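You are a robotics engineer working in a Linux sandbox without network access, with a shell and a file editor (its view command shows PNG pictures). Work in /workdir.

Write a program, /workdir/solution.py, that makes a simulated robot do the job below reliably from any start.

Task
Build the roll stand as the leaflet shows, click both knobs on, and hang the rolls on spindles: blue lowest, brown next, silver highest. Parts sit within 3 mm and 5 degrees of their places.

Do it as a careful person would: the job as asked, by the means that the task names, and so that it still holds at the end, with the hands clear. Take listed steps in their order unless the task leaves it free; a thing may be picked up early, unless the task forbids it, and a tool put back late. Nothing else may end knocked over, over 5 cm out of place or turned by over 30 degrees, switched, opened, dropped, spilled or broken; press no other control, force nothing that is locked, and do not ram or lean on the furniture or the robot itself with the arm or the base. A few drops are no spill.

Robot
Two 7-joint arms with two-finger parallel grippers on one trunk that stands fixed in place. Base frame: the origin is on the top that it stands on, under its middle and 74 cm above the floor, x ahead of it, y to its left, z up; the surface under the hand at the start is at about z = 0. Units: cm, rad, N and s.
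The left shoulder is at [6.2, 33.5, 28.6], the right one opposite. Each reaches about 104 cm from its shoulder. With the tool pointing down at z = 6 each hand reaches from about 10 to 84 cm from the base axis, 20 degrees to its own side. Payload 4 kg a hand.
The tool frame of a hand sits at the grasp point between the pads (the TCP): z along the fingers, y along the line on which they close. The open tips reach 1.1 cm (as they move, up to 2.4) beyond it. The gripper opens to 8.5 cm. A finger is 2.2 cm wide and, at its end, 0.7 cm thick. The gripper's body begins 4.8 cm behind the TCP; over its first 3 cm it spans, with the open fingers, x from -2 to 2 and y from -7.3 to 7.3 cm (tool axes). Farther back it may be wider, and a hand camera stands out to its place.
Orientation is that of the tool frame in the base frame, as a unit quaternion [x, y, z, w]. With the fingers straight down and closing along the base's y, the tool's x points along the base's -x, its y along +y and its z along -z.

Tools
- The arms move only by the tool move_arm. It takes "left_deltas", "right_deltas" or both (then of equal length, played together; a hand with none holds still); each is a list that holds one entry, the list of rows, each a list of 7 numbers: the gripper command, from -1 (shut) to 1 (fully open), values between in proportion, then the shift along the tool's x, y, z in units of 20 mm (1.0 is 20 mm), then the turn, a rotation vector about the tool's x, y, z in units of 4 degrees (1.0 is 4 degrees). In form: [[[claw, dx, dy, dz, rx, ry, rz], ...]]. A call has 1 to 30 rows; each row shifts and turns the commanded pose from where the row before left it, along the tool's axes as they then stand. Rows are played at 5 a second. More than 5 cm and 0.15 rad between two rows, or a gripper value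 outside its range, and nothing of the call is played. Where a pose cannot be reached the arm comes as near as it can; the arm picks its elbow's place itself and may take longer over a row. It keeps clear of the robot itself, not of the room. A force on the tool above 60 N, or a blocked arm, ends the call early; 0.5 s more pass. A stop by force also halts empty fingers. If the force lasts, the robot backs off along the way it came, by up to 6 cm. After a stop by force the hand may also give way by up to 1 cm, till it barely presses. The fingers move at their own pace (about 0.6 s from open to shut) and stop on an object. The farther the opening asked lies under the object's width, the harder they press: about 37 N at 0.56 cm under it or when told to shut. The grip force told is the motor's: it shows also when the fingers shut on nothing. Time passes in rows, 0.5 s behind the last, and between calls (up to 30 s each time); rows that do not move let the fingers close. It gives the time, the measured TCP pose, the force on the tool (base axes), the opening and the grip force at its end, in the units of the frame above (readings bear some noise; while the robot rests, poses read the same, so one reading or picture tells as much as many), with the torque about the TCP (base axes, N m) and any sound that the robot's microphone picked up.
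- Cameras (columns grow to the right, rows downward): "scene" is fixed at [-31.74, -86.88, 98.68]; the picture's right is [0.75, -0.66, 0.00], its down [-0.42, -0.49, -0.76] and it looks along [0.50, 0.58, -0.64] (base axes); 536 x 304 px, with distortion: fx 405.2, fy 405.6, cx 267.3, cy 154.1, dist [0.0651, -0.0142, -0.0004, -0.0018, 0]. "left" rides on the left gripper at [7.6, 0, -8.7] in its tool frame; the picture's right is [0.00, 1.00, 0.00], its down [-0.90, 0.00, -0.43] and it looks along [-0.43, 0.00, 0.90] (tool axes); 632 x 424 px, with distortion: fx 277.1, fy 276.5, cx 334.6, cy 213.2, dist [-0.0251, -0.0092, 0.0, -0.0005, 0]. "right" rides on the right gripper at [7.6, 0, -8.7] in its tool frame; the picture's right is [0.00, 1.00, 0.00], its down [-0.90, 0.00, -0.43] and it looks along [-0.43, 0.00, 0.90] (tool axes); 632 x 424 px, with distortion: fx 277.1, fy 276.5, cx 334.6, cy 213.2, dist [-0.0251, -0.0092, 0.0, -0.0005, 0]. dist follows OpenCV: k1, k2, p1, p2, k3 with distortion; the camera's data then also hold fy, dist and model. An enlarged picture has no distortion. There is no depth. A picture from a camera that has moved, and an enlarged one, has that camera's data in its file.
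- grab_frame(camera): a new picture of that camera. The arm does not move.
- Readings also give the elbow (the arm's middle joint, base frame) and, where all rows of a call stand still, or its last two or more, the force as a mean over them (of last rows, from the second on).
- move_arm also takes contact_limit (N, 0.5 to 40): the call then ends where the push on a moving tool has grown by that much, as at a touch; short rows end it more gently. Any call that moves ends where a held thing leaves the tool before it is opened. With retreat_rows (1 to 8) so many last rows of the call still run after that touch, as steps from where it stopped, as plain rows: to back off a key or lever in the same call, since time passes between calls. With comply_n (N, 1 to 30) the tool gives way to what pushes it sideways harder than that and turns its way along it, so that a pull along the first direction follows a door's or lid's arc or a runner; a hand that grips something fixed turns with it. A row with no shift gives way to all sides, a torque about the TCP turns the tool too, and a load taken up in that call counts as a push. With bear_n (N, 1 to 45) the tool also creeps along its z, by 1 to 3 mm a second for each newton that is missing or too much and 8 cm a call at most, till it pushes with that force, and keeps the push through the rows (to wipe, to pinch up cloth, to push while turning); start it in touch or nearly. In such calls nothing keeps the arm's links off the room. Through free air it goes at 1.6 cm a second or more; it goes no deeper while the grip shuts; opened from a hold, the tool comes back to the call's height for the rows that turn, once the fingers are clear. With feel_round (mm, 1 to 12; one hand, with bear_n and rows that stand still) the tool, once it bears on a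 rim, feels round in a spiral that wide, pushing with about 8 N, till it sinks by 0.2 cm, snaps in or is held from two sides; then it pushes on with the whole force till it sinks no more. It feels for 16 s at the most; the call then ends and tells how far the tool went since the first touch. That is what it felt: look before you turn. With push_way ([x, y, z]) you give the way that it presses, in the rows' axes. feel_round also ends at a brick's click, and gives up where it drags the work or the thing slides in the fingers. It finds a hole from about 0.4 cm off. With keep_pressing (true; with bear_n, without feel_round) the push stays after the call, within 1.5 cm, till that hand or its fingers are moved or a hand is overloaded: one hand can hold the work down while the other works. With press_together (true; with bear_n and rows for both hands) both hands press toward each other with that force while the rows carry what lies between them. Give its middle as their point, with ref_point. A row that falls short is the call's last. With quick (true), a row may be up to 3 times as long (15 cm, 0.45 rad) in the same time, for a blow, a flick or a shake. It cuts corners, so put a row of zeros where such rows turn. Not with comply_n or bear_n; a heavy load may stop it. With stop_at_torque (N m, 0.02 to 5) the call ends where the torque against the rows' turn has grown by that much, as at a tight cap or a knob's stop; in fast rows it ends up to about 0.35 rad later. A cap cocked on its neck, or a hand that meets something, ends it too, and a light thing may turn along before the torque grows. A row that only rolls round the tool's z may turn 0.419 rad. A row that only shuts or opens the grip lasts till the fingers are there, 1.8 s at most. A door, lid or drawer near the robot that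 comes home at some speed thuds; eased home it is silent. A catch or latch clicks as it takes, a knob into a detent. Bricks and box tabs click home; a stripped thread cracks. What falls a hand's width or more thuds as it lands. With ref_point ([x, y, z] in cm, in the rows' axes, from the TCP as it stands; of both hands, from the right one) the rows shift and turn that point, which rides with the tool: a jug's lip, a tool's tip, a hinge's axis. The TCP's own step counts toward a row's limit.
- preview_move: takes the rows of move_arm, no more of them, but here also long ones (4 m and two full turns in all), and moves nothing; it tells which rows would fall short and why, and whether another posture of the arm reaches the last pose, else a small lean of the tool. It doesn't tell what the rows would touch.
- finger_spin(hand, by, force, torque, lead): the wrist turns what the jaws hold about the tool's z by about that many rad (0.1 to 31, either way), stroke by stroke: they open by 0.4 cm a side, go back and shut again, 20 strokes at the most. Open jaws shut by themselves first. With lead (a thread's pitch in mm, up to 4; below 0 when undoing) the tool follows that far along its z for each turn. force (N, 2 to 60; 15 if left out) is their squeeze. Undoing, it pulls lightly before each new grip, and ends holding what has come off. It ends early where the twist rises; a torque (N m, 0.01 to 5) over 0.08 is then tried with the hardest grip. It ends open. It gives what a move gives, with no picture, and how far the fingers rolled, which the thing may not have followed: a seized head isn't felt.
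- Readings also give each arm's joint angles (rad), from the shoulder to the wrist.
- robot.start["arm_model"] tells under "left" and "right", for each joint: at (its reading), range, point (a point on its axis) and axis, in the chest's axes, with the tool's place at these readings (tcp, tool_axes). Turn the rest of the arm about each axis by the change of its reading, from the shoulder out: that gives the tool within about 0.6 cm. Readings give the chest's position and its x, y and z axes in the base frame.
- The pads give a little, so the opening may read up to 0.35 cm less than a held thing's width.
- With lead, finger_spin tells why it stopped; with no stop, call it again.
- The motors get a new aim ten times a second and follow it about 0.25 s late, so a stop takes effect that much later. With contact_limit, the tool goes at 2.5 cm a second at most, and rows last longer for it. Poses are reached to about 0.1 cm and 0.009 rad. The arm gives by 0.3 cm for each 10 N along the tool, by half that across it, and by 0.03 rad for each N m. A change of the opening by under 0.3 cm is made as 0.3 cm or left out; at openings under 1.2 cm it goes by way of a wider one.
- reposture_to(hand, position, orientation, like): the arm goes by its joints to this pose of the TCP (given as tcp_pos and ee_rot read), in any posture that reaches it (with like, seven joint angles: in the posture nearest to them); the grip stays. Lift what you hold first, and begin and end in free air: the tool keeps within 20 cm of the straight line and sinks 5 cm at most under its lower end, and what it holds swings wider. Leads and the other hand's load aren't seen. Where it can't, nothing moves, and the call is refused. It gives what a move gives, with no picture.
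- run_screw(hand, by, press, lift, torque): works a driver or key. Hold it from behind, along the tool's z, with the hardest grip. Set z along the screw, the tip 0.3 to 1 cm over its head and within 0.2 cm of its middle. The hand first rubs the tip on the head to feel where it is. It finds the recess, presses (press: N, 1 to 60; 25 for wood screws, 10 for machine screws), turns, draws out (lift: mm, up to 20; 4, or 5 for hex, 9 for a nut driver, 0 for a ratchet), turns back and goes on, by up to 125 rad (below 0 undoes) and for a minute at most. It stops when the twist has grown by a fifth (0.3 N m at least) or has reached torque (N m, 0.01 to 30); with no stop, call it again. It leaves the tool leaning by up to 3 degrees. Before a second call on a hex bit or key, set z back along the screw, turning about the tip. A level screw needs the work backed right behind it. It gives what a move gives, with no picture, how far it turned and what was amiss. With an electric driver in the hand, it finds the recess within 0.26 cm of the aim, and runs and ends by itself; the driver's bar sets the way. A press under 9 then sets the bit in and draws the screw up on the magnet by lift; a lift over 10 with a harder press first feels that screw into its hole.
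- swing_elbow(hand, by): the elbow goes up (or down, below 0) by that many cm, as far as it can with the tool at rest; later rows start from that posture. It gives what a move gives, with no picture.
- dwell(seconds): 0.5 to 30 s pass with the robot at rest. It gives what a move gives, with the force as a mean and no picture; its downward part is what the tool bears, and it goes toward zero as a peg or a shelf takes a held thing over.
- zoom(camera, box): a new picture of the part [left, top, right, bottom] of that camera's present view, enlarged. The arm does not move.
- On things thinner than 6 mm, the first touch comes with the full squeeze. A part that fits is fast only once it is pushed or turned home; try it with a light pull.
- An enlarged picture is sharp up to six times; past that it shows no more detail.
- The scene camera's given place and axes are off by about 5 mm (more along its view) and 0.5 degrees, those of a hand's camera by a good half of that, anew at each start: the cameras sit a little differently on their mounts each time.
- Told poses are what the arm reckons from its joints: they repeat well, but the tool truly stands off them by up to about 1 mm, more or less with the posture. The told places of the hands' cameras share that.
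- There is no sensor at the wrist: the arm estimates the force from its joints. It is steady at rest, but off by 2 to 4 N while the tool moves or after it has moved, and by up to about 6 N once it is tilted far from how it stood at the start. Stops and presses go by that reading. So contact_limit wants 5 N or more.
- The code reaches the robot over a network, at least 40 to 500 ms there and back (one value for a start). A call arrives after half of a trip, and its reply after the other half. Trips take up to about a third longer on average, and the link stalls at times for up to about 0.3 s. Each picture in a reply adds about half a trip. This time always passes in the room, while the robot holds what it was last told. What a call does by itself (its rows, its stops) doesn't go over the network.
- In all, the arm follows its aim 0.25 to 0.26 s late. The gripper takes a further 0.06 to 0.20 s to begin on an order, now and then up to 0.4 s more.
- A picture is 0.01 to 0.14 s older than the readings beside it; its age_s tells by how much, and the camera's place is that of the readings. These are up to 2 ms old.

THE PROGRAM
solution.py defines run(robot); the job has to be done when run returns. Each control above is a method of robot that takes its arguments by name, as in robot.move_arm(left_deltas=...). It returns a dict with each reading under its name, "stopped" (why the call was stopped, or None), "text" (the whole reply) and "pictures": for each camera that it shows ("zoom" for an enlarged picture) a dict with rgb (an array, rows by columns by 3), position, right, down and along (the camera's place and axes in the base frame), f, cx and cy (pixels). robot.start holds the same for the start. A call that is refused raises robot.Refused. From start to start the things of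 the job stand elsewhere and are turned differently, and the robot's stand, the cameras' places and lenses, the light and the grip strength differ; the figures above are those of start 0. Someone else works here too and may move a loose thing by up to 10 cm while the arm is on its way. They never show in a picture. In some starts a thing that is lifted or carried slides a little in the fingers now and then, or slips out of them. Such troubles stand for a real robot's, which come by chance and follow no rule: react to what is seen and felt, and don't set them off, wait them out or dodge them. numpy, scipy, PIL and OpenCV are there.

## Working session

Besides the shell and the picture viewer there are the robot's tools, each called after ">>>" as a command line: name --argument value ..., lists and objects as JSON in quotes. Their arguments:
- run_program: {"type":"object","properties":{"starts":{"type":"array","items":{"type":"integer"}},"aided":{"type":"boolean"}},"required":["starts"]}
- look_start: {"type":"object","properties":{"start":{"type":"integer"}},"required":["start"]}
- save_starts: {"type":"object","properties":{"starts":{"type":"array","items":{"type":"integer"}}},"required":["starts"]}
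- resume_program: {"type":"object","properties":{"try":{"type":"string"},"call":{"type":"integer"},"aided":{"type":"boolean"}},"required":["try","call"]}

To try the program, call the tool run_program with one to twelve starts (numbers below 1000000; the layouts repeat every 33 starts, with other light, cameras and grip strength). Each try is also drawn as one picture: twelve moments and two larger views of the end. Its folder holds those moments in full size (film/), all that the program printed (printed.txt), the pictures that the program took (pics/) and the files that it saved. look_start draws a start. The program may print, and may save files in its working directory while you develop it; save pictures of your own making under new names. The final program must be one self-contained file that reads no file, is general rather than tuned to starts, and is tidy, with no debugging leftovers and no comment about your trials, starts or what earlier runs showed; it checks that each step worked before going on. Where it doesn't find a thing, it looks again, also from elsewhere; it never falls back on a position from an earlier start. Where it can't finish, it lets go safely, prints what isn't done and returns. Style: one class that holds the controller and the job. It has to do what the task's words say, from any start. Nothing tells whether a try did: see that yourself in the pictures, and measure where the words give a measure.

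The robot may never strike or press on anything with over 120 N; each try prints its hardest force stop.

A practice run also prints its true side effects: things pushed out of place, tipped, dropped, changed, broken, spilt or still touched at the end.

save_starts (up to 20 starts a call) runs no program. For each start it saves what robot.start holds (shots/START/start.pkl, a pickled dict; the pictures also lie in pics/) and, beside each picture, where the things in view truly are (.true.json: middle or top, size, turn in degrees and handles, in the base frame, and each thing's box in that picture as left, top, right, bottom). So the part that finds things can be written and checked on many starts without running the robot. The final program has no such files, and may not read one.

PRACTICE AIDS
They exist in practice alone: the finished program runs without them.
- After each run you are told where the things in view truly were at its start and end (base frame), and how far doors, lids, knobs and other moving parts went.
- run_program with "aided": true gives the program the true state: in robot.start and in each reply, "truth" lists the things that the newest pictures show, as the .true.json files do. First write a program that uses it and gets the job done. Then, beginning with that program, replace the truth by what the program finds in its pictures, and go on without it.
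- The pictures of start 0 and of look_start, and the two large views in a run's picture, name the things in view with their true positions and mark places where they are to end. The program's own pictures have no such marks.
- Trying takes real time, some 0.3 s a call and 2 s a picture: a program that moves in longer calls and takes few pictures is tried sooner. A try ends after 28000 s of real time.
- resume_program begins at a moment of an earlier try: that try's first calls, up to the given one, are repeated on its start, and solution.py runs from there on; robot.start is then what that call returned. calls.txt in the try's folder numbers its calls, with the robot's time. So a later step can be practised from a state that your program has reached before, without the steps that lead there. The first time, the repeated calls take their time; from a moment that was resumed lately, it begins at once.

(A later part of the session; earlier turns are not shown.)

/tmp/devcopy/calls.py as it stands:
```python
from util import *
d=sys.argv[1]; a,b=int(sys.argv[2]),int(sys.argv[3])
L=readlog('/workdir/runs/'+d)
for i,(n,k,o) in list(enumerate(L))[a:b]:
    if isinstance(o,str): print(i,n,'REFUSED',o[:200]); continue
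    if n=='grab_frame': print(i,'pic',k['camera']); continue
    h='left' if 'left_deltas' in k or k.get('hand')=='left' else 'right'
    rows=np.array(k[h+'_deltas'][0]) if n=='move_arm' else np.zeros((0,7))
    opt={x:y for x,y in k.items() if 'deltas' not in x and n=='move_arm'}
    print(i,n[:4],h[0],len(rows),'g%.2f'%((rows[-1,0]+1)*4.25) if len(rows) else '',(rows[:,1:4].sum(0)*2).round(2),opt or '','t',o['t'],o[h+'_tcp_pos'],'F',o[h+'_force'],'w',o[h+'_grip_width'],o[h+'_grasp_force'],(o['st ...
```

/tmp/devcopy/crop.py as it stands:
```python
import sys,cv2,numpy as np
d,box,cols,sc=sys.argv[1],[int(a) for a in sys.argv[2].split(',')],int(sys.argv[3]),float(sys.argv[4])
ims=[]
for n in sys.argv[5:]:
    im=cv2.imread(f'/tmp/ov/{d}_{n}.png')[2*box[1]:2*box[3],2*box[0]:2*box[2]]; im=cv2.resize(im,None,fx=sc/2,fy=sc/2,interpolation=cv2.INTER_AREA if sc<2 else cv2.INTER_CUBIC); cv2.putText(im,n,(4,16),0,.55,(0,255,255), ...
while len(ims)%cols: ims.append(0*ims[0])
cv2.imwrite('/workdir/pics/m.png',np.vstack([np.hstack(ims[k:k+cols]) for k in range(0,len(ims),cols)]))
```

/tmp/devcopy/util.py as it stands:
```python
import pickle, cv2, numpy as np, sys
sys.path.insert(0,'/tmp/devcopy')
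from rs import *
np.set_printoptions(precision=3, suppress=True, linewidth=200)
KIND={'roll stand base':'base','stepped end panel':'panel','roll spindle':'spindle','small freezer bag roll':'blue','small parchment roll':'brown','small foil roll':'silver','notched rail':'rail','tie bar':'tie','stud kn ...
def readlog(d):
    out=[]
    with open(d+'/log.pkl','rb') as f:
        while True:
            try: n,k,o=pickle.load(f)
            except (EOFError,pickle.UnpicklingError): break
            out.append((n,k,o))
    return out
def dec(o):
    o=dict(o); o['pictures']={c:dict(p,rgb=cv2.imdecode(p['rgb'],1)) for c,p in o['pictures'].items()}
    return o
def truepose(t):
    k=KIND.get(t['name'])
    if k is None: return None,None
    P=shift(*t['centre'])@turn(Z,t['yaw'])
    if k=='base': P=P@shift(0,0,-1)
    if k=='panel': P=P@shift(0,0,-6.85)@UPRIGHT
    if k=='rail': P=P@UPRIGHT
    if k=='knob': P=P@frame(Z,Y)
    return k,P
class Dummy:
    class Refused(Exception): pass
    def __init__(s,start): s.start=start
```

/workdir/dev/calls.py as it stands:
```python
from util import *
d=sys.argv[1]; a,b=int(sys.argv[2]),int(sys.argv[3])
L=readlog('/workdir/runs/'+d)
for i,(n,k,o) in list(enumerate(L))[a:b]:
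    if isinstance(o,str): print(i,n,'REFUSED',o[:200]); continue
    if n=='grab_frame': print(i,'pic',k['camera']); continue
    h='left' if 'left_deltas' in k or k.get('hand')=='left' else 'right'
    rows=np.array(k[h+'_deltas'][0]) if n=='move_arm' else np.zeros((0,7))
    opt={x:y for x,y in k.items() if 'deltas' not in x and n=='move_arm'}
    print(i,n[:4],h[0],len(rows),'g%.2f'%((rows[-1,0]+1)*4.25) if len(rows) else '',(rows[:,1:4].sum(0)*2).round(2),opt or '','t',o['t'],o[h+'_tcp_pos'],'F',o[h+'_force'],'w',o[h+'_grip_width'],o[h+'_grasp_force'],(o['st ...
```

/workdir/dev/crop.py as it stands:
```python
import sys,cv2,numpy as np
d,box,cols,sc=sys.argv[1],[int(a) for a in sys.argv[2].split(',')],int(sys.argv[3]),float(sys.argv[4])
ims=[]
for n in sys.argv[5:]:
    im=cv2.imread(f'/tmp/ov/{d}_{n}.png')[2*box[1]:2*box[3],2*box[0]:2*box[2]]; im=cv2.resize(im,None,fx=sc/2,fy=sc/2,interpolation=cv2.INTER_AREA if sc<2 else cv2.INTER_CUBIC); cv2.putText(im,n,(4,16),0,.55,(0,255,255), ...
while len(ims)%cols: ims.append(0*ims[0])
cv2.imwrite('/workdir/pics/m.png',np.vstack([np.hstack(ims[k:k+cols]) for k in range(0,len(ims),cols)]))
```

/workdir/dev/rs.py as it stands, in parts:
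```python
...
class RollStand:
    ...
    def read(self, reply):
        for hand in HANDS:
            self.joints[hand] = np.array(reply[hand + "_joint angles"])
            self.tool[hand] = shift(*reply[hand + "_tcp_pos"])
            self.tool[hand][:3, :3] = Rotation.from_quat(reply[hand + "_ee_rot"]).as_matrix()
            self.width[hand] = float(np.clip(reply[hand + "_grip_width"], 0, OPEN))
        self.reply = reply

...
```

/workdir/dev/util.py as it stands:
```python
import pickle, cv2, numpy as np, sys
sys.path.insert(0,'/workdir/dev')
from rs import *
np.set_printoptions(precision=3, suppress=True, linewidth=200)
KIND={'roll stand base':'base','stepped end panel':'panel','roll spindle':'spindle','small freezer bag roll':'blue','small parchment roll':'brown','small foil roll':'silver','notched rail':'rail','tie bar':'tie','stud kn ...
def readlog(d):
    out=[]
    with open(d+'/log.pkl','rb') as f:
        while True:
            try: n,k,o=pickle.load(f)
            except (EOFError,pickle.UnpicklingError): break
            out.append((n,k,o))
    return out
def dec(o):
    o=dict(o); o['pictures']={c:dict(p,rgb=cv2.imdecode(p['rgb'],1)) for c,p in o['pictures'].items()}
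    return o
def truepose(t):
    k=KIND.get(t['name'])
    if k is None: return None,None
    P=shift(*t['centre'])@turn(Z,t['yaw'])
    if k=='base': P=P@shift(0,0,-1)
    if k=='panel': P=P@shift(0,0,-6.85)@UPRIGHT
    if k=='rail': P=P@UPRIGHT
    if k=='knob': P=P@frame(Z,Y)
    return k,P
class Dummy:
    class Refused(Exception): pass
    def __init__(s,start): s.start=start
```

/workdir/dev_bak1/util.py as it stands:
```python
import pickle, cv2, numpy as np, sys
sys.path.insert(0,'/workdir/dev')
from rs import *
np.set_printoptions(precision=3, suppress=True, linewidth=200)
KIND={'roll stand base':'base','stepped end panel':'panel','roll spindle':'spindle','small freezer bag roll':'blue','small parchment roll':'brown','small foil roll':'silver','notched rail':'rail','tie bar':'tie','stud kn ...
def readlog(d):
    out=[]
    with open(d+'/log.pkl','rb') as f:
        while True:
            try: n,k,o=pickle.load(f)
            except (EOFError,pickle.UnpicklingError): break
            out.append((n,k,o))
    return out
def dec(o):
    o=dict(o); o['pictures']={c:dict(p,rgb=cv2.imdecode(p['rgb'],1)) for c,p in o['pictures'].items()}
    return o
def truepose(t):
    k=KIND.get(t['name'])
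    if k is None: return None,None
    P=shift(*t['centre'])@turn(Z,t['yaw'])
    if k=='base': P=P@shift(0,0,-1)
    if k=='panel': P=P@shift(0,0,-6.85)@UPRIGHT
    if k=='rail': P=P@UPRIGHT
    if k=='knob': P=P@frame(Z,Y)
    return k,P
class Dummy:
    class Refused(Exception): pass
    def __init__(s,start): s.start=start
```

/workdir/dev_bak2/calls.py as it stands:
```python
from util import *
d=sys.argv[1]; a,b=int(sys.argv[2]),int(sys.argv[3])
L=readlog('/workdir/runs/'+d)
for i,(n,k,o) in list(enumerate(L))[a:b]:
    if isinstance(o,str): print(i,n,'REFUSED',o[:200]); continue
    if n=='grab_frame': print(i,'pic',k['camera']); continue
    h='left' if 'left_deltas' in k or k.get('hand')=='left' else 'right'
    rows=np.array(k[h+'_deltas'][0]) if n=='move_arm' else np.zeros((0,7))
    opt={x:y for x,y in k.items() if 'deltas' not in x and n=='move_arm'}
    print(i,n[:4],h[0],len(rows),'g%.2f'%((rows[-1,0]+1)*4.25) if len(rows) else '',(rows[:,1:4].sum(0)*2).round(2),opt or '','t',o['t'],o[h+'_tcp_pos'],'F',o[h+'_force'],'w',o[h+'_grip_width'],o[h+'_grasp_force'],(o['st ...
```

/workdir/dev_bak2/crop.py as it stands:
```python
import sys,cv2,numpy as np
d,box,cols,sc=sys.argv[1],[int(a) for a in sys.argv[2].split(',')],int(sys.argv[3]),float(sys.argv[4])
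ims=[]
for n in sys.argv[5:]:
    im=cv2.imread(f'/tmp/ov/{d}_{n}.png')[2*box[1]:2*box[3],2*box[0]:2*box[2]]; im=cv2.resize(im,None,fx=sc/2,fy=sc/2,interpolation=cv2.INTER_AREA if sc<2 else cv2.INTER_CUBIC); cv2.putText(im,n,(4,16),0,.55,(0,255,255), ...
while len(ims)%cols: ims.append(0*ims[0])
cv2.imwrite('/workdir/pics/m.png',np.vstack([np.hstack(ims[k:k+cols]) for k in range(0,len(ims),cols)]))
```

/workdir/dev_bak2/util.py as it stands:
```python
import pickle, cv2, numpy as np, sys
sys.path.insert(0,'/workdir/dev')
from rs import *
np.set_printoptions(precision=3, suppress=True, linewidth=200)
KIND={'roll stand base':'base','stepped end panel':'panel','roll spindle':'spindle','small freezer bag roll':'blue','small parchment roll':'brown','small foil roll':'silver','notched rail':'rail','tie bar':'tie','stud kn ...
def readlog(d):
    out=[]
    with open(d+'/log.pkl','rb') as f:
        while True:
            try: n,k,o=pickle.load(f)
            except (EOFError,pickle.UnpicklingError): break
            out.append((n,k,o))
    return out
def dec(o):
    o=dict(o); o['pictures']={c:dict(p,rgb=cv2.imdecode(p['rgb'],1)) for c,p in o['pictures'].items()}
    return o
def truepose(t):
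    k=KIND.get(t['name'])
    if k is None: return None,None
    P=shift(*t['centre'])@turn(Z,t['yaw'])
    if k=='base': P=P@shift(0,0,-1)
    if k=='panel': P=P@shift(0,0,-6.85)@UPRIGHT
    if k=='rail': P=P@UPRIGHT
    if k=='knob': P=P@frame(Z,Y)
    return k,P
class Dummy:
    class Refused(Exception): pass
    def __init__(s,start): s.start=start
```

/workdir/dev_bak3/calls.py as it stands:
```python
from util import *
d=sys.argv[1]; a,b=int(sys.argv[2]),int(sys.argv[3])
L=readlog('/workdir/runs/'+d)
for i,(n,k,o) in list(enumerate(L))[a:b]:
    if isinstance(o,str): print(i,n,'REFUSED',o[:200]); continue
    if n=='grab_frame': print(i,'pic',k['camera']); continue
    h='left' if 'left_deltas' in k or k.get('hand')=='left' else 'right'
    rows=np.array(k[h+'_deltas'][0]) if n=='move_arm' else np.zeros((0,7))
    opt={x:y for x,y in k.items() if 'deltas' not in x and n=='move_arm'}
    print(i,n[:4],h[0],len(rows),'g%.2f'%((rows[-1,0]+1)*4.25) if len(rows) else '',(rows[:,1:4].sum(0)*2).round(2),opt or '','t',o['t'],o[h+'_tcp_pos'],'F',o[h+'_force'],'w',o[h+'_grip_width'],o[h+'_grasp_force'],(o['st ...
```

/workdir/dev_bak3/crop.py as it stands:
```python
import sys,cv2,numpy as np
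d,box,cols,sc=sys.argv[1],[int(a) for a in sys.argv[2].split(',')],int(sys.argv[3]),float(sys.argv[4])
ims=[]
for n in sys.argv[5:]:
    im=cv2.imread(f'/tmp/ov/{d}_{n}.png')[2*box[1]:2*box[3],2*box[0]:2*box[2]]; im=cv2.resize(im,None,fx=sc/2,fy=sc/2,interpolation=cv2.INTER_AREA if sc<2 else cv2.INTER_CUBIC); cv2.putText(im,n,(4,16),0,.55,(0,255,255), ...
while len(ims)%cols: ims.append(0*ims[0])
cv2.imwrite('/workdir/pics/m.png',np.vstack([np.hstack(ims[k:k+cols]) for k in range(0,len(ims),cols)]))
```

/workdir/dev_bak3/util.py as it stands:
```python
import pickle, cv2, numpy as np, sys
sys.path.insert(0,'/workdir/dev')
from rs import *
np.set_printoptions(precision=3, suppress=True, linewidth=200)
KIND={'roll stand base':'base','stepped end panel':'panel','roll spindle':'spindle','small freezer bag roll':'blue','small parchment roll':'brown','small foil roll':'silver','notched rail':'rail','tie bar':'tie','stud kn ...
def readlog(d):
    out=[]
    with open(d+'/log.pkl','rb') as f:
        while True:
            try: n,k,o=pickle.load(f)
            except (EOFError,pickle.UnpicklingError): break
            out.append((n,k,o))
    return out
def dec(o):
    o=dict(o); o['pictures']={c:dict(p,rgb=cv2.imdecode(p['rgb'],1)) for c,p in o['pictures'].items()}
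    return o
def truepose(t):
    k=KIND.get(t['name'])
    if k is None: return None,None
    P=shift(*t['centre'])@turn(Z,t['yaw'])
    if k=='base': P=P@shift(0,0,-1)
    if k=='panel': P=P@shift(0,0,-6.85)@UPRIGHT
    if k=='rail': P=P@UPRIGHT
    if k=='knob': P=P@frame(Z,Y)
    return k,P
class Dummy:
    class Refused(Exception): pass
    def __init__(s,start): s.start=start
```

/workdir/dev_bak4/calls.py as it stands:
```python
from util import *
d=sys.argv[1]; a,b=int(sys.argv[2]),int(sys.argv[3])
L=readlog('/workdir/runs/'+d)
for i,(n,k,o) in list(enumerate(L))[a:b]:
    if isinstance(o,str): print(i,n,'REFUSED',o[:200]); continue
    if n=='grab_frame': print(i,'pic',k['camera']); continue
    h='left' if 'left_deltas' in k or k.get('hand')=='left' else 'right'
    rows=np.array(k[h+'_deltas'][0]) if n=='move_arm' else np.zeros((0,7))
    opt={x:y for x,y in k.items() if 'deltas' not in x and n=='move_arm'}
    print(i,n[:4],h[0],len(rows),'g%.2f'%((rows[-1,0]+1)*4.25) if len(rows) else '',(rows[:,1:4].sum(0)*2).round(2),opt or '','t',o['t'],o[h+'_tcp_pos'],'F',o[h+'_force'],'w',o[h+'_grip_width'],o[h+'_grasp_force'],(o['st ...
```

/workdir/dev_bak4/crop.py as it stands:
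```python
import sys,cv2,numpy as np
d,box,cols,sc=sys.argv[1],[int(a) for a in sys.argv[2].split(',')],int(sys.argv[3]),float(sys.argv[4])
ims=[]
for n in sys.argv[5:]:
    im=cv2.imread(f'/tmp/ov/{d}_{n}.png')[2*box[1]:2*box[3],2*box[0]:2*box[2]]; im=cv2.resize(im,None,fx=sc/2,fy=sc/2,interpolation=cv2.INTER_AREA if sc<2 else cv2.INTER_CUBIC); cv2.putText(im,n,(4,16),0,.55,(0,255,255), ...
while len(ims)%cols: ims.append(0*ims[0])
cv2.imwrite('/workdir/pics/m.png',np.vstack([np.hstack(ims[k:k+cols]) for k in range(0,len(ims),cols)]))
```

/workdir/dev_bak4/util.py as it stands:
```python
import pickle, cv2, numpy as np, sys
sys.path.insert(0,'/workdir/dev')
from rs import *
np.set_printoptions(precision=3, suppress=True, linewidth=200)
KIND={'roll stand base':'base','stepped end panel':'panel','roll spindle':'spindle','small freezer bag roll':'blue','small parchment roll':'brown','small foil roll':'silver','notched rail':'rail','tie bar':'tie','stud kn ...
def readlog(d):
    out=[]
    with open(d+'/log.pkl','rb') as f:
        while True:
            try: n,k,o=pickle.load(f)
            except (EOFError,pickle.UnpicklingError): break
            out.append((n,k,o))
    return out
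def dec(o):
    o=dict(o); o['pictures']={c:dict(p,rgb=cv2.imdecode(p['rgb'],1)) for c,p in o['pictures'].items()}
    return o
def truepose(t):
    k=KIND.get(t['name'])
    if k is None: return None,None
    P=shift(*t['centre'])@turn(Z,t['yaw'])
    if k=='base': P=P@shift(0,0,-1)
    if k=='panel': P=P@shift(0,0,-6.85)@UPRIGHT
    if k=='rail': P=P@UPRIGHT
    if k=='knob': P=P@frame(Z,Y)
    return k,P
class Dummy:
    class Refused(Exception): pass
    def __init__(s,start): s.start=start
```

```bash
cd /workdir && cut -c1-200 runs/023_start111/verbose.txt | tail -n 45; echo ------; cut -c1-200 runs/023_start102/verbose.txt | tail -n 40
```

```text
  confirm knob 2 0.45 0.15 [ 0.1  -0.07  0.09  0.1  -0.   -0.1 ]
# 173 knob
knob left 1.12 320.6
 pick knob 1 left [-0.    0.09  0.07 -0.12 -0.04 -0.  ] 0.54 13
  hand [-0.08  0.02 -0.06 -0.77 -0.  ] 0.45
  bore 0.82 0.97  hand [-0.06  0.02 -0.06 -1.14 -0.  ] 0.34 [-0.13  0.03 -0.01  0.08  0.07] 0.28
  stand 0.37
  hand [-0.04  0.03 -0.09 -0.84 -0.  ] 0.34 [ 0.01 -0.04  0.02  0.11  0.07] 0.28
  stand 0.38
  ([-0.   -0.02] 1.22)  ([-0.02  0.08] 1.21)  ([0.16 0.1 ] 1.23)  ([0.18 0.01] 1.22)  ([-0.24  0.02] 1.22)  ([ 0.1  -0.24] 1.22)  ([-0.11 -0.27] 0.19)  push 0.23334779475742806 [-4.9, 0.4, 26.8] snap
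  confirm knob 1 0.54 0.23 [ 0.21 -0.08  0.05 -0.05 -0.23  0.18]
# 221 silver
silver left 4.9 385.3
 pick silver left [ 0.15 -0.01  0.23 -0.   -0.41 -0.09] 0.4 54
  (0.33 3.44 11.2)  hand [ 0.09 -0.   -0.59 -1.52 -0.07] 0.30 SLID
spindle right 1.77 417.2
 pick spindle 1 right [ 0.09 -0.05 -0.02 -0.    0.05 -0.07] 0.42 33
  hand [ 0.1   0.01 -0.16  0.26  0.  ] 0.31
  hand [-0.18  0.01 -0.18  2.62  0.21] 0.32 [ 0.05  0.04 -0.07 -0.25 -0.39] 0.38
  hand [ 0.08  0.04  0.15  1.6  -0.17] 0.32 [ 0.04  0.02 -0.08 -0.08 -0.17] 0.37
  begun 0.34 0.34 None
  hand [ 0.05  0.01 -0.01  0.38 -0.04] 0.44 [ 0.02 -0.06 -0.05 -0.24  0.04] 0.19
  thread [-0.09  0.01  0.02  0.    0.62 -0.02] [0.1, -1.5, -0.5]
  hang 65.0 0.3 468.5
  hand [-0.08 -0.02  0.2  -0.47 -0.02] 0.23 SLID [ 0.11  0.01  0.06 -0.04 -0.04] 0.10
  stand 0.19
  hand [-0.49 -0.    0.18  3.24  0.04] 0.12 SLID [-0.08  0.03 -0.01 -0.08 -0.01] 0.19
  stand 0.18
  hand [-0.14 -0.03 -0.11  0.57 -0.02] 0.18 SLID [-0.01  0.07 -0.03 -0.07 -0.23] 0.23
  stand 0.29
  hand [-0.07 -0.05  0.08 -0.26 -0.02] 0.13 SLID [-0.01 -0.07  0.06  0.05  0.01] 0.00
  lower 2.43 [1.6, -0.6, -3.4] True 3.65
Trouble: the silver roll's spindle does not go into its notches.
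Trouble: the silver slipped out of the left hand.
stand 0.3 [ 0.03  0.01  0.02 -0.24  0.32  0.18]
spindle 1 0.39 [ 38.6 -13.    2.6]
 examine spindle 1 2 [0.24] [ 38.29 -12.38   3.87] [-0.13  0.97  0.2 ]
silver 0.09 [29.1 -4.8  1.9]
Trouble: the silver is nowhere to be seen.
stand 0.29 [ 0.02  0.01  0.15 -0.49  0.32  0.03]
Trouble: the left arm cannot swing there (it found no way there; nothing moved).
stand 0.3 [-0.01  0.    0.07 -0.57  0.35  0.02]
silver 0.11 [42.7  1.1 19.6]
Trouble: the silver is nowhere to be seen.
Giving up: the silver could not be put in its place. Not in place: silver, brown, blue.
------
 pick rail right [ 0.18  0.04 -0.05  0.04 -0.02 -0.04] 0.6 55
  hand [-0.03  0.09 -0.03  0.14 -0.05] 0.60
  hand [-0.01  0.08  0.12  0.68  0.06] 0.31 [-0.01 -0.01  0.12  0.12  0.26] 0.44
  stand 0.36
  hand [-0.01  0.08  0.1   0.64  0.01] 0.32 [-0.06 -0.02  0.15  0.18 -0.03] 0.39
  stand 0.27
  lower -0.08 [0.3, -0.5, 0.5] True
  hand [-0.01  0.07  0.09  0.61  0.09] 0.26 [-0.   -0.03  0.13  0.08 -0.06] 0.38
  misfit 0.33
  confirm rail 0.5 0.34 [ 0.04 -0.3   0.01 -0.09 -0.09  0.18]
# 144 tie
tie right 0.5 379.0
 pick tie right [ 0.1  -0.1   0.09  0.02 -0.06  0.11] 0.62 64
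  hand [-0.05  0.08  0.06  0.05  0.53] 0.61
  hand [-0.04  0.08  0.1  -0.29  0.52] 0.35 [-0.04 -0.03  0.15  0.38 -0.18] 0.24
  stand 0.27
  hand [-0.05  0.08  0.09  0.1   0.46] 0.39 [-0.02 -0.05  0.14  0.33 -0.08] 0.27
  stand 0.28
  lower -0.02 [-0.9, 0.3, 7.5] False
  hand [-0.02  0.08  0.12 -0.22  0.35] 0.38 [ 0.08 -0.1   0.1   0.31 -0.02] 0.24
  misfit 0.14
  confirm tie 0.53 0.13 [-0.02 -0.01 -0.1  -0.03 -0.12  0.01]
# 167 knob
knob right 0.87 419.2
 pick knob 2 right [ 0.   -0.02  0.09 -0.12  0.12 -0.01] 0.32 13
  hand [ 0.06  0.07 -0.19 -1.44  0.  ] 0.21
  bore 0.84 1.73Trouble: the knob 2 slipped out of the right hand.
stand 0.28 [ 0.01 -0.01  0.04 -0.07  0.32  0.13]
knob 2 0.08 [ 49.9 -10.7   1.7]
Trouble: the knob 2 is nowhere to be seen.
stand 0.29 [ 0.    0.08  0.1   0.23  0.23 -0.07]
knob 2 0.1 [ 51.1 -23.8  18.6]
Trouble: the knob 2 is nowhere to be seen.
stand 0.29 [-0.   -0.05  0.08 -0.01  0.27 -0.04]
knob 2 0.09 [ 51.1 -23.9  18.3]
Trouble: the knob 2 is nowhere to be seen.
stand 0.27 [-0.05  0.    0.04 -0.01  0.32  0.04]
knob 2 0.1 [ 48.  -22.6  18.4]
Trouble: the knob 2 is nowhere to be seen.
Giving up: the knob could not be put in its place. Not in place: knob, knob, silver, brown, blue.
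```

```bash
cd /workdir/dev && python3 calls.py 023_start111 221 300 | cut -c1-170; (OMP_NUM_THREADS=1 python3 replay.py 023_start102 167 >/dev/null 2>&1 &) ; OMP_NUM_THREADS=1 python3 replay.py 023_start111 221 2>&1 | tail -2; ls /tmp/ov | grep 023_start111 | sed 's/.*_//' | tr '\n' ' '
```

```text
221 pic left
222 move l 1 g5.10 [0. 0. 0.]  t 402.9 [18.45, 20.68, 25.46] F [0.0, -1.4, -0.1] w 5.16 0.1  
223 move l 15 g5.10 [ 35.28 -13.04  16.19]  t 406.5 [6.87, 50.85, 10.08] F [0.3, -1.0, -0.9] w 5.16 0.0  
224 repo l 0  [0. 0. 0.]  t 409.2 [6.84, 50.97, 10.16] F [-0.1, -1.6, -0.6] w 5.16 0.1  
225 pic left
226 move l 2 g5.10 [-0.    0.03  1.72]  t 410.3 [6.81, 50.43, 8.55] F [-0.5, -1.0, -0.1] w 5.16 0.1  
227 move l 11 g5.10 [ 0.08 -0.    5.03] {'contact_limit': 10} t 413.1 [6.57, 49.14, 3.64] F [2.3, -0.2, 0.3] w 5.16 0.0  
228 move l 1 g3.80 [0. 0. 0.]  t 414.0 [6.57, 49.14, 3.64] F [2.5, -0.4, 0.1] w 3.84 0.0  
229 move l 1 g3.17 [0. 0. 0.]  t 414.9 [6.57, 49.14, 3.66] F [3.0, -0.6, 1.0] w 3.44 11.2  
230 move l 3 g3.17 [-0.5  -0.28 -1.92]  t 416.1 [6.58, 49.19, 5.67] F [2.2, 0.3, -2.1] w 3.35 9.7  
231 move l 3 g3.17 [-1.23 -0.7  -4.8 ]  t 417.2 [6.56, 49.21, 10.67] F [1.7, -1.3, -2.1] w 3.35 8.2  
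232 pic left
233 move r 1 g3.40 [0. 0. 0.]  t 420.2 [43.9, -65.89, 30.09] F [-0.2, -1.2, -0.2] w 3.4 0.0  
234 move l 10 g3.17 [ -1.54  15.05 -21.02]  t 422.9 [21.91, 53.25, 30.1] F [-0.8, -2.0, -2.1] w 3.35 8.6  
235 move r 16 g3.40 [ 13.58 -24.07  22.75]  t 426.7 [38.29, -37.9, 10.81] F [-0.7, -1.4, -0.5] w 3.4 0.0  
236 pic right
237 move r 2 g3.40 [0.04 0.02 1.97]  t 427.8 [38.32, -37.39, 9.04] F [-2.0, -0.6, 0.0] w 3.4 0.0  
238 move r 11 g3.40 [ 0.   -0.01  5.13] {'contact_limit': 10} t 430.6 [38.31, -36.07, 4.0] F [-1.1, -1.5, 0.3] w 3.4 0.1  
239 move r 1 g0.00 [0. 0. 0.]  t 431.7 [38.33, -36.08, 3.99] F [-0.8, -1.3, 0.2] w 1.56 45.3  
240 move r 3 g0.00 [ 0.52  0.   -1.93]  t 432.8 [38.29, -36.04, 5.98] F [-1.2, -1.3, -1.6] w 1.56 44.9  
241 move r 3 g0.00 [ 1.28  0.   -4.83]  t 434.0 [38.3, -36.09, 11.04] F [-0.4, -1.9, -1.1] w 1.56 45.0  
242 pic right
243 move r 11 g0.00 [-17.68  -4.62 -21.48]  t 438.3 [34.07, -55.95, 29.97] F [0.6, -1.9, -0.8] w 1.56 45.0  
244 move l 13 g3.17 [-31.7   12.34  14.8 ]  t 441.5 [33.97, 18.36, 27.34] F [1.0, -1.5, -0.7] w 3.35 8.2  
245 move r 12 g0.00 [31.47 -5.86  6.19]  t 444.5 [27.86, -24.11, 26.15] F [-0.7, -1.0, -0.5] w 1.56 44.7  
246 move r 8 g0.00 [20.91 -0.24  5.39]  t 446.9 [27.71, -2.49, 26.2] F [-0.5, -3.1, -1.6] w 1.56 44.7  
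247 pic left
248 pic right
249 pic left
250 pic right
251 move r 11 g0.00 [-21.3    6.33  -3.49]  t 450.5 [33.83, -23.94, 23.42] F [-1.7, -1.5, 0.1] w 1.56 44.8  
252 move r 1 g0.00 [-0.1  -0.09  0.14]  t 451.3 [33.77, -24.09, 23.19] F [-1.1, -1.4, 0.4] w 1.56 44.9  
253 move r 1 g0.00 [ 0.12 -0.03 -0.02]  t 452.0 [33.66, -23.89, 23.25] F [-0.8, -2.0, 0.7] w 1.56 45.3  
254 move r 1 g0.00 [-0.09  0.09 -0.03]  t 452.8 [33.8, -24.02, 23.24] F [-0.9, -1.9, -0.1] w 1.56 45.0  
255 pic left
256 move r 7 g0.00 [ 2.92 -0.09  0.79] {'contact_limit': 7} t 454.8 [33.77, -20.98, 23.52] F [-1.1, -2.2, -0.7] w 1.56 44.7  
257 pic left
258 move r 23 g0.00 [22.14 -0.23  6.12] {'contact_limit': 8} t 464.6 [33.97, 1.89, 25.19] F [0.1, -1.5, -0.5] w 1.56 44.9  
259 pic left
260 pic right
261 move r 1 g2.20 [0. 0. 0.]  t 466.4 [33.98, 1.88, 25.18] F [0.2, -1.5, 0.4] w 2.2 0.0  
262 move r 3 g2.20 [ 0.   0.  -2.5]  t 467.6 [33.97, 1.08, 27.51] F [-1.0, -1.6, -0.6] w 2.2 0.0  
263 move r 2 g2.20 [-0.04 -0.02 -4.54]  t 468.5 [33.83, -0.53, 31.77] F [-1.4, -1.6, -0.6] w 2.2 0.1  
264 pic right
265 move r 12 g2.20 [-31.15  10.37  -3.41]  t 473.3 [44.21, -32.03, 29.94] F [-0.6, -0.9, 0.6] w 2.2 0.1  
266 move l 13 g3.17 [3.17 1.45 9.97]  t 476.5 [26.33, 13.14, 17.28] F [2.2, -1.0, -4.3] w 3.35 8.5  
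267 pic left
268 move l 2 g3.17 [3.12 1.58 1.12]  t 479.5 [24.53, 14.31, 14.28] F [2.0, -1.0, -2.0] w 3.35 9.1  
269 move l 1 g3.17 [-0.08  0.1   0.04]  t 480.3 [24.69, 14.21, 14.22] F [2.5, -0.9, -1.1] w 3.35 8.2  
270 pic left
271 move l 2 g3.17 [ 0.21 -0.04 -0.17]  t 483.3 [24.6, 14.48, 14.29] F [1.9, -1.0, -2.7] w 3.35 8.9  
272 move l 1 g3.17 [0.02 0.04 0.04]  t 484.0 [24.59, 14.39, 14.21] F [2.1, -1.0, -3.6] w 3.35 9.2  
273 pic left
274 move l 2 g3.17 [ 1.41 -0.01 -0.11]  t 487.0 [23.7, 15.38, 13.77] F [1.5, -1.2, -3.0] w 3.35 9.0  
275 move l 1 g3.17 [ 0.01  0.07 -0.04]  t 487.8 [23.74, 15.48, 13.67] F [1.9, -1.4, -2.5] w 3.35 8.7  
276 move l 1 g3.17 [-0.07 -0.05  0.02]  t 488.5 [23.85, 15.45, 13.7] F [1.5, -0.4, -3.3] w 3.35 8.4  
277 move l 14 g3.17 [1.47 2.58 1.38] {'contact_limit': 7} t 490.4 [23.75, 15.42, 12.86] F [1.6, -0.6, -3.4] w 3.35 8.7 stopped in row 6 (left hand): the force on the tool
278 pic left
279 move l 14 g3.17 [-3.06 -5.62 -2.84] {'contact_limit': 25} t 495.8 [23.77, 15.43, 19.81] F [2.5, -0.9, -2.1] w 3.16 0.0  
280 move l 1 g3.76 [0. 0. 0.]  t 496.8 [23.77, 15.43, 19.8] F [2.9, -1.0, -2.3] w 3.76 0.0  
281 move l 14 g3.76 [-0. -0. -7.] {'contact_limit': 25} t 500.1 [26.85, 21.07, 22.59] F [2.8, -0.6, 0.3] w 3.76 0.0  
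282 move l 13 g3.76 [-6.66 -7.43 -3.35]  t 503.3 [26.41, 16.24, 30.6] F [-0.9, -0.8, -1.3] w 3.76 0.1  
283 pic left
284 move l 15 g3.76 [-0.4   7.58 -0.04]  t 507.0 [34.49, 14.19, 30.56] F [-0.1, -1.8, -0.4] w 3.76 0.1  
285 pic left
286 move l 5 g3.76 [-7.95 -2.38  4.93]  t 509.9 [26.98, 12.64, 24.55] F [-0.8, -1.2, -2.4] w 3.76 0.0  
287 pic left
288 repo l 0  [0. 0. 0.]  t 513.8 [20.67, 14.32, 24.65] F [-0.6, -0.4, -1.8] w 3.76 0.1  
289 pic left
290 move r 9 g2.20 [22.99 -1.97  7.46]  t 518.3 [36.72, -9.94, 24.0] F [0.8, -0.9, 0.9] w 2.2 0.0  
291 pic right
292 move r 15 g2.20 [0.05 4.68 0.01]  t 522.0 [41.72, -11.26, 23.98] F [-0.2, -2.0, 0.7] w 2.2 0.1  
293 pic right
294 move l 1 g3.76 [ 0.04 -0.01 -0.01]  t 523.1 [20.57, 14.34, 24.65] F [-1.3, 0.1, -1.1] w 3.76 0.0  
295 pic left
296 move l 15 g3.76 [0.46 7.62 0.04]  t 526.8 [27.14, 12.66, 24.73] F [0.7, 0.2, -0.1] w 3.76 0.1  
297 pic left
298 move l 7 g3.76 [-16.18  -4.07  -2.12]  t 532.8 [10.86, 8.11, 24.65] F [-0.3, -1.8, 0.7] w 3.76 0.2  
299 pic left
1798201109 0 771.7

221.png 225.png 232.png 236.png 242.png 247.png 248.png 249.png 250.png 255.png 257.png 259.png 260.png 264.png 267.png 270.png 273.png 278.png 283.png 285.png 287.png 289.png 291.png 293.png 295.png 297.png 299.png 301.png 303.png 305.png 308.png 311.png 313.png 315.png 317.png 319.png 321.png 323.png 326.png 328.png 330.png 335.png 337.png 339.png 341.png 343.png 345.png 347.png 349.png 351.png 355.png 357.png 360.png 
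```

```bash
cd /workdir/dev && python3 crop.py 023_start111 0,0,632,424 3 1 225 232 247 249 259 267 270 273 278
```

```text
(no output)
```

View /workdir/pics/m.png

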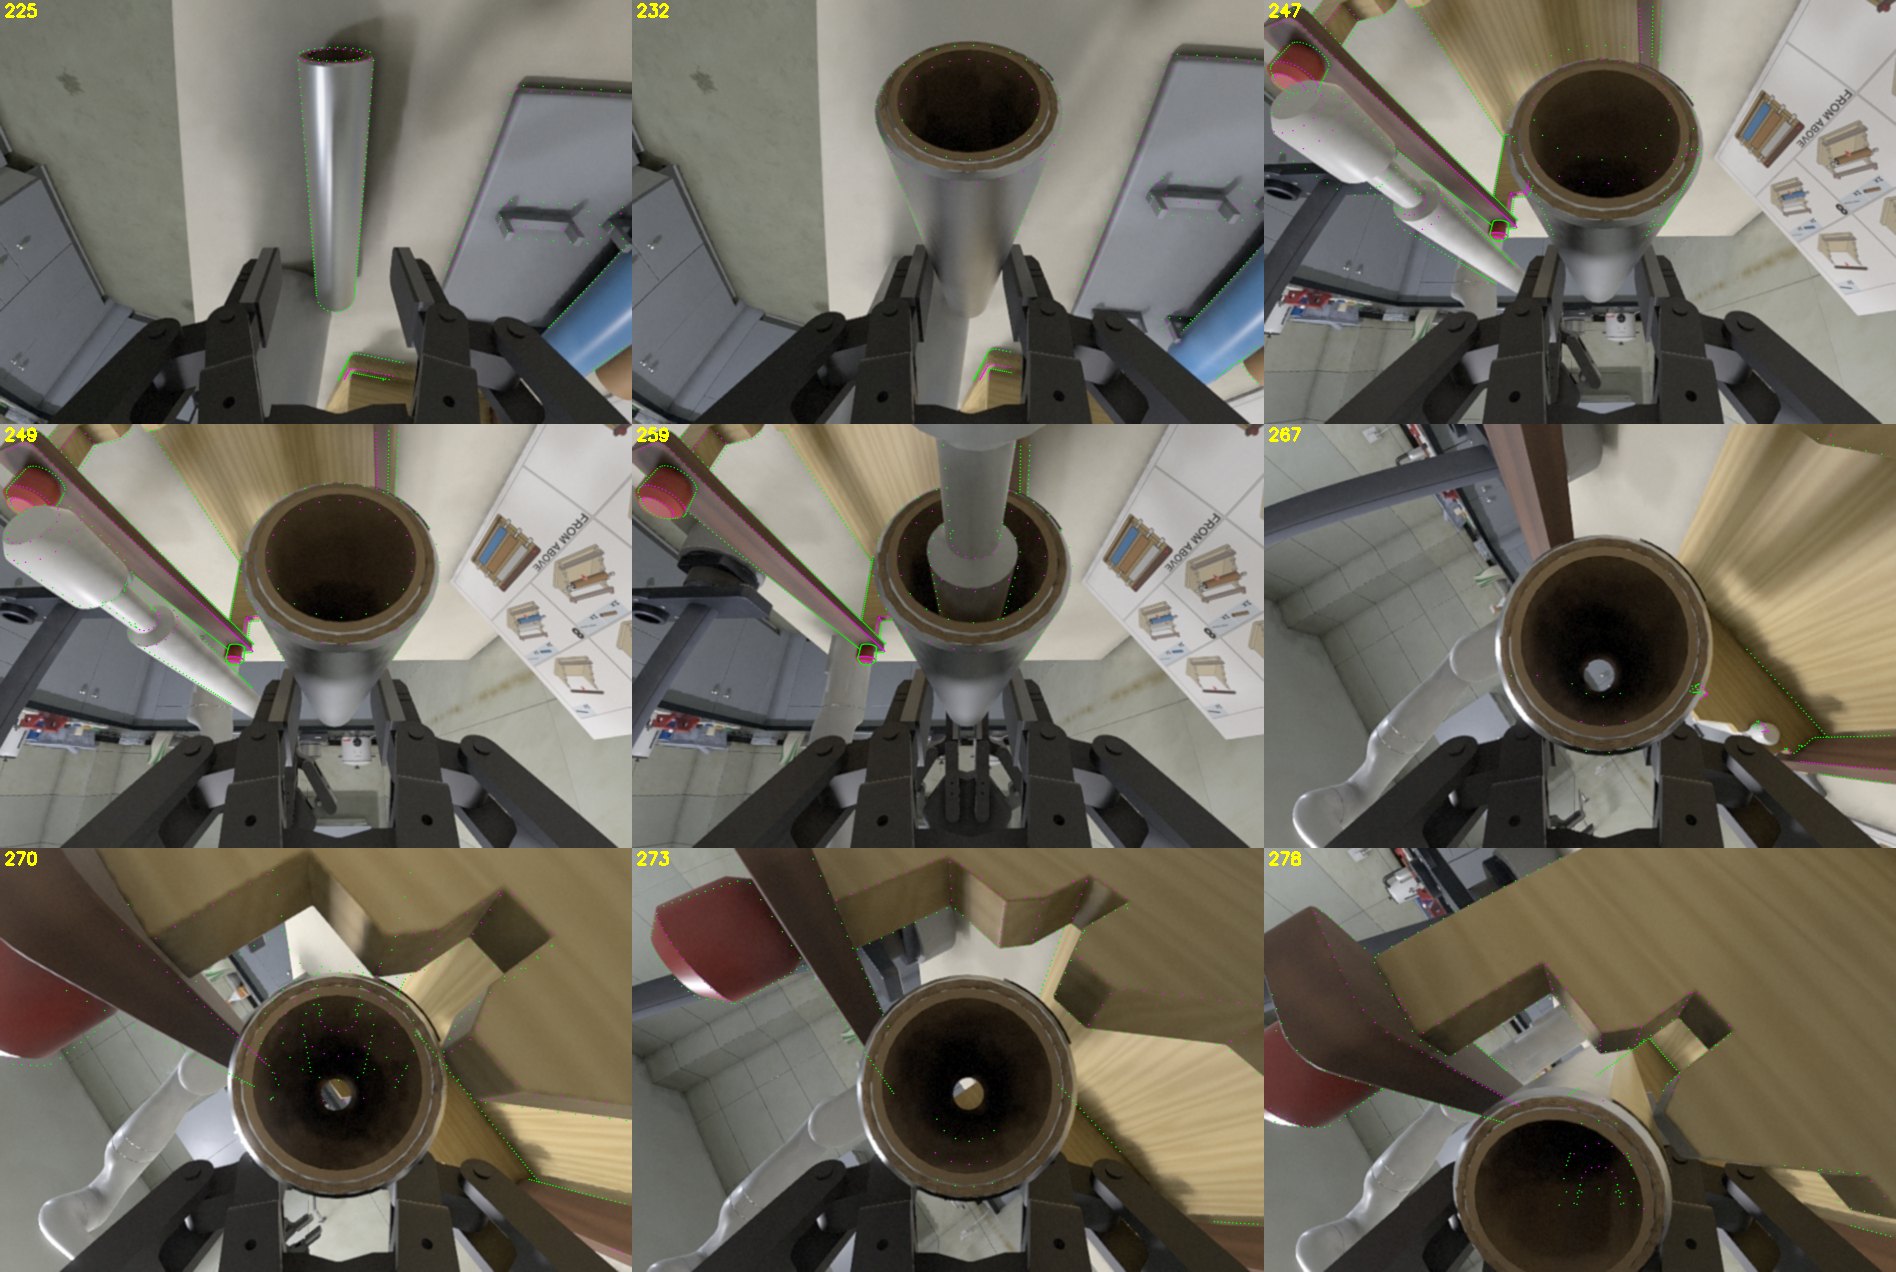

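```bash
cd /workdir/dev && python3 calls.py 023_start102 167 182 | cut -c1-200; echo; python3 calls.py 020_start104 376 390 | cut -c1-200; echo; python3 calls.py 018_start71 8 22 | cut -c1-200; grep -c SLID ../runs/02*/verbose.txt ../runs/01*/verbose.txt 2>/dev/null; grep -n "SLID" -B2 ../runs/02[23]*/verbose.txt | grep -v start111 | cut -c1-170
```

```text
167 pic right
168 move r 1 g4.10 [0. 0. 0.]  t 430.0 [23.45, 2.57, 23.77] F [0.2, -0.7, 0.2] w 4.09 0.1  
169 move r 6 g4.10 [-5.    8.98  3.59]  t 432.3 [32.08, -3.05, 20.29] F [-1.1, -0.2, 1.1] w 4.09 0.1  
170 move r 5 g4.10 [0.08 0.01 8.04]  t 434.3 [32.1, -3.12, 12.17] F [-0.7, -0.9, 0.0] w 4.09 0.0  
171 pic right
172 move r 2 g4.10 [0.01 0.02 1.92]  t 436.5 [32.19, -3.07, 10.25] F [-0.5, -0.4, 0.2] w 4.09 0.1  
173 move r 11 g4.10 [-0.07 -0.07  5.  ] {'contact_limit': 10} t 439.7 [32.0, -3.3, 5.38] F [0.6, -0.1, 0.2] w 4.09 0.0  
174 move r 1 g0.00 [0. 0. 0.]  t 441.1 [32.0, -3.29, 5.4] F [0.6, 0.0, 0.2] w 2.08 39.3  
175 move r 3 g0.00 [-0.03 -0.   -2.  ]  t 442.7 [32.06, -3.23, 7.37] F [0.7, -0.5, -0.3] w 2.08 39.6  
176 move r 3 g0.00 [-0.08 -0.01 -5.  ]  t 444.3 [32.03, -3.32, 12.43] F [-0.4, -1.2, -1.6] w 2.08 39.8  
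177 pic right
178 move r 5 g0.00 [-0.05 -0.05 -7.99]  t 447.6 [32.0, -3.21, 20.37] F [0.1, -0.8, 0.6] w 0.0 25.6 stopped in row 5 (right hand): the held thing left the tool; the comma thud
179 move r 7 g0.00 [ 6.11 -1.92 -9.8 ]  t 450.2 [29.19, 1.86, 30.5] F [0.5, 0.2, -0.3] w 0.0 25.2  
180 pic right
181 move r 15 g0.00 [-0.42  7.46  0.01]  t 455.1 [37.26, -0.32, 30.43] F [-0.6, -1.6, 0.8] w 0.0 25.2  

376 pic left
377 move l 12 g4.90 [-0.16 -2.52 -8.34]  t 615.1 [40.43, 15.49, 24.71] F [-0.8, -0.3, 0.6] w 4.97 0.1  
378 pic left
379 move l 1 g5.70 [0. 0. 0.]  t 622.6 [40.46, 15.49, 24.69] F [-0.7, -0.3, 0.5] w 5.75 0.0  
380 move l 13 g5.70 [ 20.4  -26.55  12.13]  t 625.9 [31.92, 45.86, 12.48] F [1.2, -0.2, 0.0] w 5.75 0.1  
381 pic left
382 move l 2 g5.70 [-0.03  0.23  1.7 ]  t 627.1 [32.12, 45.79, 10.8] F [-0.1, -1.6, 1.3] w 5.75 0.1  
383 move l 11 g5.70 [0.04 0.03 5.02] {'contact_limit': 10} t 629.9 [32.14, 45.84, 5.77] F [0.4, -1.0, 2.4] w 5.75 0.0  
384 move l 1 g4.40 [0. 0. 0.]  t 631.1 [32.15, 45.85, 5.77] F [0.5, -1.0, 2.4] w 4.44 0.2  
385 move l 1 g3.77 [0. 0. 0.]  t 632.9 [32.14, 45.85, 5.77] F [1.0, -1.4, 1.4] w 4.05 16.1  
386 move l 3 g3.77 [ 0.01  0.01 -2.  ]  t 634.2 [32.11, 45.89, 7.77] F [0.5, -0.5, -0.6] w 3.75 0.0 stopped in row 3 (left hand): the held thing left the tool; the comman 
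387 move l 1 g4.35 [0. 0. 0.]  t 635.2 [32.11, 45.88, 7.77] F [0.4, -0.6, -0.9] w 4.37 0.1  
388 move l 15 g4.35 [-0.  0. -7.] {'contact_limit': 25} t 638.8 [32.03, 45.85, 14.85] F [0.5, -0.1, -0.2] w 4.37 0.0  
389 move l 13 g4.35 [-28.13   1.62 -18.65]  t 642.1 [36.29, 15.47, 31.08] F [-0.2, 0.9, 0.2] w 4.37 0.1  

8 move l 1 g3.80 [0. 0. 0.]  t 391.1 [17.08, 53.87, 3.32] F [-0.3, -1.0, 0.4] w 3.8 0.1  
9 move l 1 g3.17 [0. 0. 0.]  t 392.3 [17.07, 53.86, 3.32] F [-0.4, -0.9, 1.0] w 3.45 9.5  
10 move l 3 g3.17 [ 0.03 -0.27 -1.98]  t 393.7 [17.01, 53.9, 5.38] F [0.3, -0.9, -1.7] w 3.36 8.1  
11 move l 3 g3.17 [ 0.08 -0.69 -4.9 ]  t 395.1 [16.97, 53.9, 10.27] F [-0.9, -0.5, -2.6] w 3.36 7.4  
12 pic left
13 move l 15 g3.17 [-34.84  15.96 -16.32]  t 399.9 [34.0, 19.63, 25.95] F [-1.5, -0.1, -1.4] w 3.36 7.4  
14 pic left
15 move r 10 g0.00 [25.53  0.12  9.72]  t 403.2 [33.85, -28.97, 25.46] F [-0.2, -1.7, -0.7] w 1.57 31.6  
16 pic right
17 move r 3 g0.00 [ 5.9   0.27 -0.75]  t 405.1 [34.11, -23.95, 28.55] F [-1.6, -0.9, -0.7] w 1.57 31.6  
18 move r 26 g0.00 [22.76  0.02 11.6 ] {'contact_limit': 6} t 412.4 [34.22, -7.47, 27.35] F [-0.5, -1.5, 0.1] w 1.57 32.1 stopped in row 17 (left hand): the held thing left the tool; the comma 
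../runs/023_start102/verbose.txt:0
../runs/023_start103/verbose.txt:0
../runs/023_start111/verbose.txt:5
../runs/023_start118/verbose.txt:1
../runs/023_start122/verbose.txt:0
../runs/023_start129/verbose.txt:0
--
--
../runs/023_start118/verbose.txt-127-  hand [-0.01  0.   -0.01 -0.15 -0.02] 0.47 [ 0.    0.01 -0.   -0.05 -0.04] 0.24
../runs/023_start118/verbose.txt-128-  begun 0.43 0.42 None
../runs/023_start118/verbose.txt:129:  hand [ 0.12  0.03  0.05  0.63 -0.25] 0.58 [ 0.06 -0.03  0.09 -0.27  0.05] 0.13 SLID
```

```bash
cd /workdir; ls runs
```

```text
002_start1
004_start4
005_start5
006_start5
007_start5
008_start17
009_start33
009_start37
009_start50
010_start45
010_start47
010_start48
010_start60
011_start38
011_start66
012_start68
012_start71
013_start71
014_start71
015_start71
016_start71
017_start71
018_start71
019_start71
020_start104
020_start34
021_start36
021_start40
021_start41
021_start53
021_start80
021_start83
021_start92
021_start94
022_start113
022_start116
023_start102
023_start103
023_start111
023_start118
023_start122
023_start129
```

```bash
cd /workdir/dev && cat > /tmp/q3.py <<'E'
import sys,glob; sys.path.insert(0,'/workdir/dev')
from util import *
np.set_printoptions(precision=2,suppress=True,linewidth=200)
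for d in sorted(glob.glob('/workdir/runs/02[0-9]_*')):
    try: L=readlog(d)
    except Exception as e: continue
    prev=None; c=0
    for i,(n,k,o) in enumerate(L):
        if n=='reposture_to':
            h=k['hand']; c+=1
            big=np.abs(np.array(k['like'])-prev[h+'_joint angles']).max()
            if isinstance(o,str) or big>2.5 or np.abs(np.array(k['like'])-o[h+'_joint angles']).max()>.3:
                print(d[14:],i,h[0],np.array(prev[h+'_joint angles']),np.array(prev[h+'_tcp_pos']),'->',np.array(k['like']),np.array(k['position']),'REFUSED' if isinstance(o,str) else np.abs(np.array(k['like'])-o[h+'_joint angles']).max().round(2), 'other',np.array(prev[('left' if h=='right' else 'right')+'_tcp_pos']).round(0))
        if not isinstance(o,str): prev=o
    print(d[14:],c,'repostures')
print(L[0][2]['arm_model']['left']['range'])
import re
cl=[]
for f in sorted(glob.glob('/workdir/runs/02[0-9]_*/verbose.txt')+glob.glob('/workdir/runs/0[12][0-9]_*/printed.txt')):
    t=open(f).read()
    for m in re.finditer(r'pick (silver|brown|blue) (\w+) .*\n((?:  \([^)]*\))+)',t): print(f[14:26],m.group(1),m.group(2),m.group(3))
E
python3 /tmp/q3.py | cut -c1-220
```

```text
020_start104 4 repostures
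020_start34 1 reposturesTraceback (most recent call last):
  File "/tmp/q3.py", line 11, in <module>
    big=np.abs(np.array(k['like'])-prev[h+'_joint angles']).max()
                                   ~~~~^^^^^^^^^^^^^^^^^^^
KeyError: 'left_joint angles'
```

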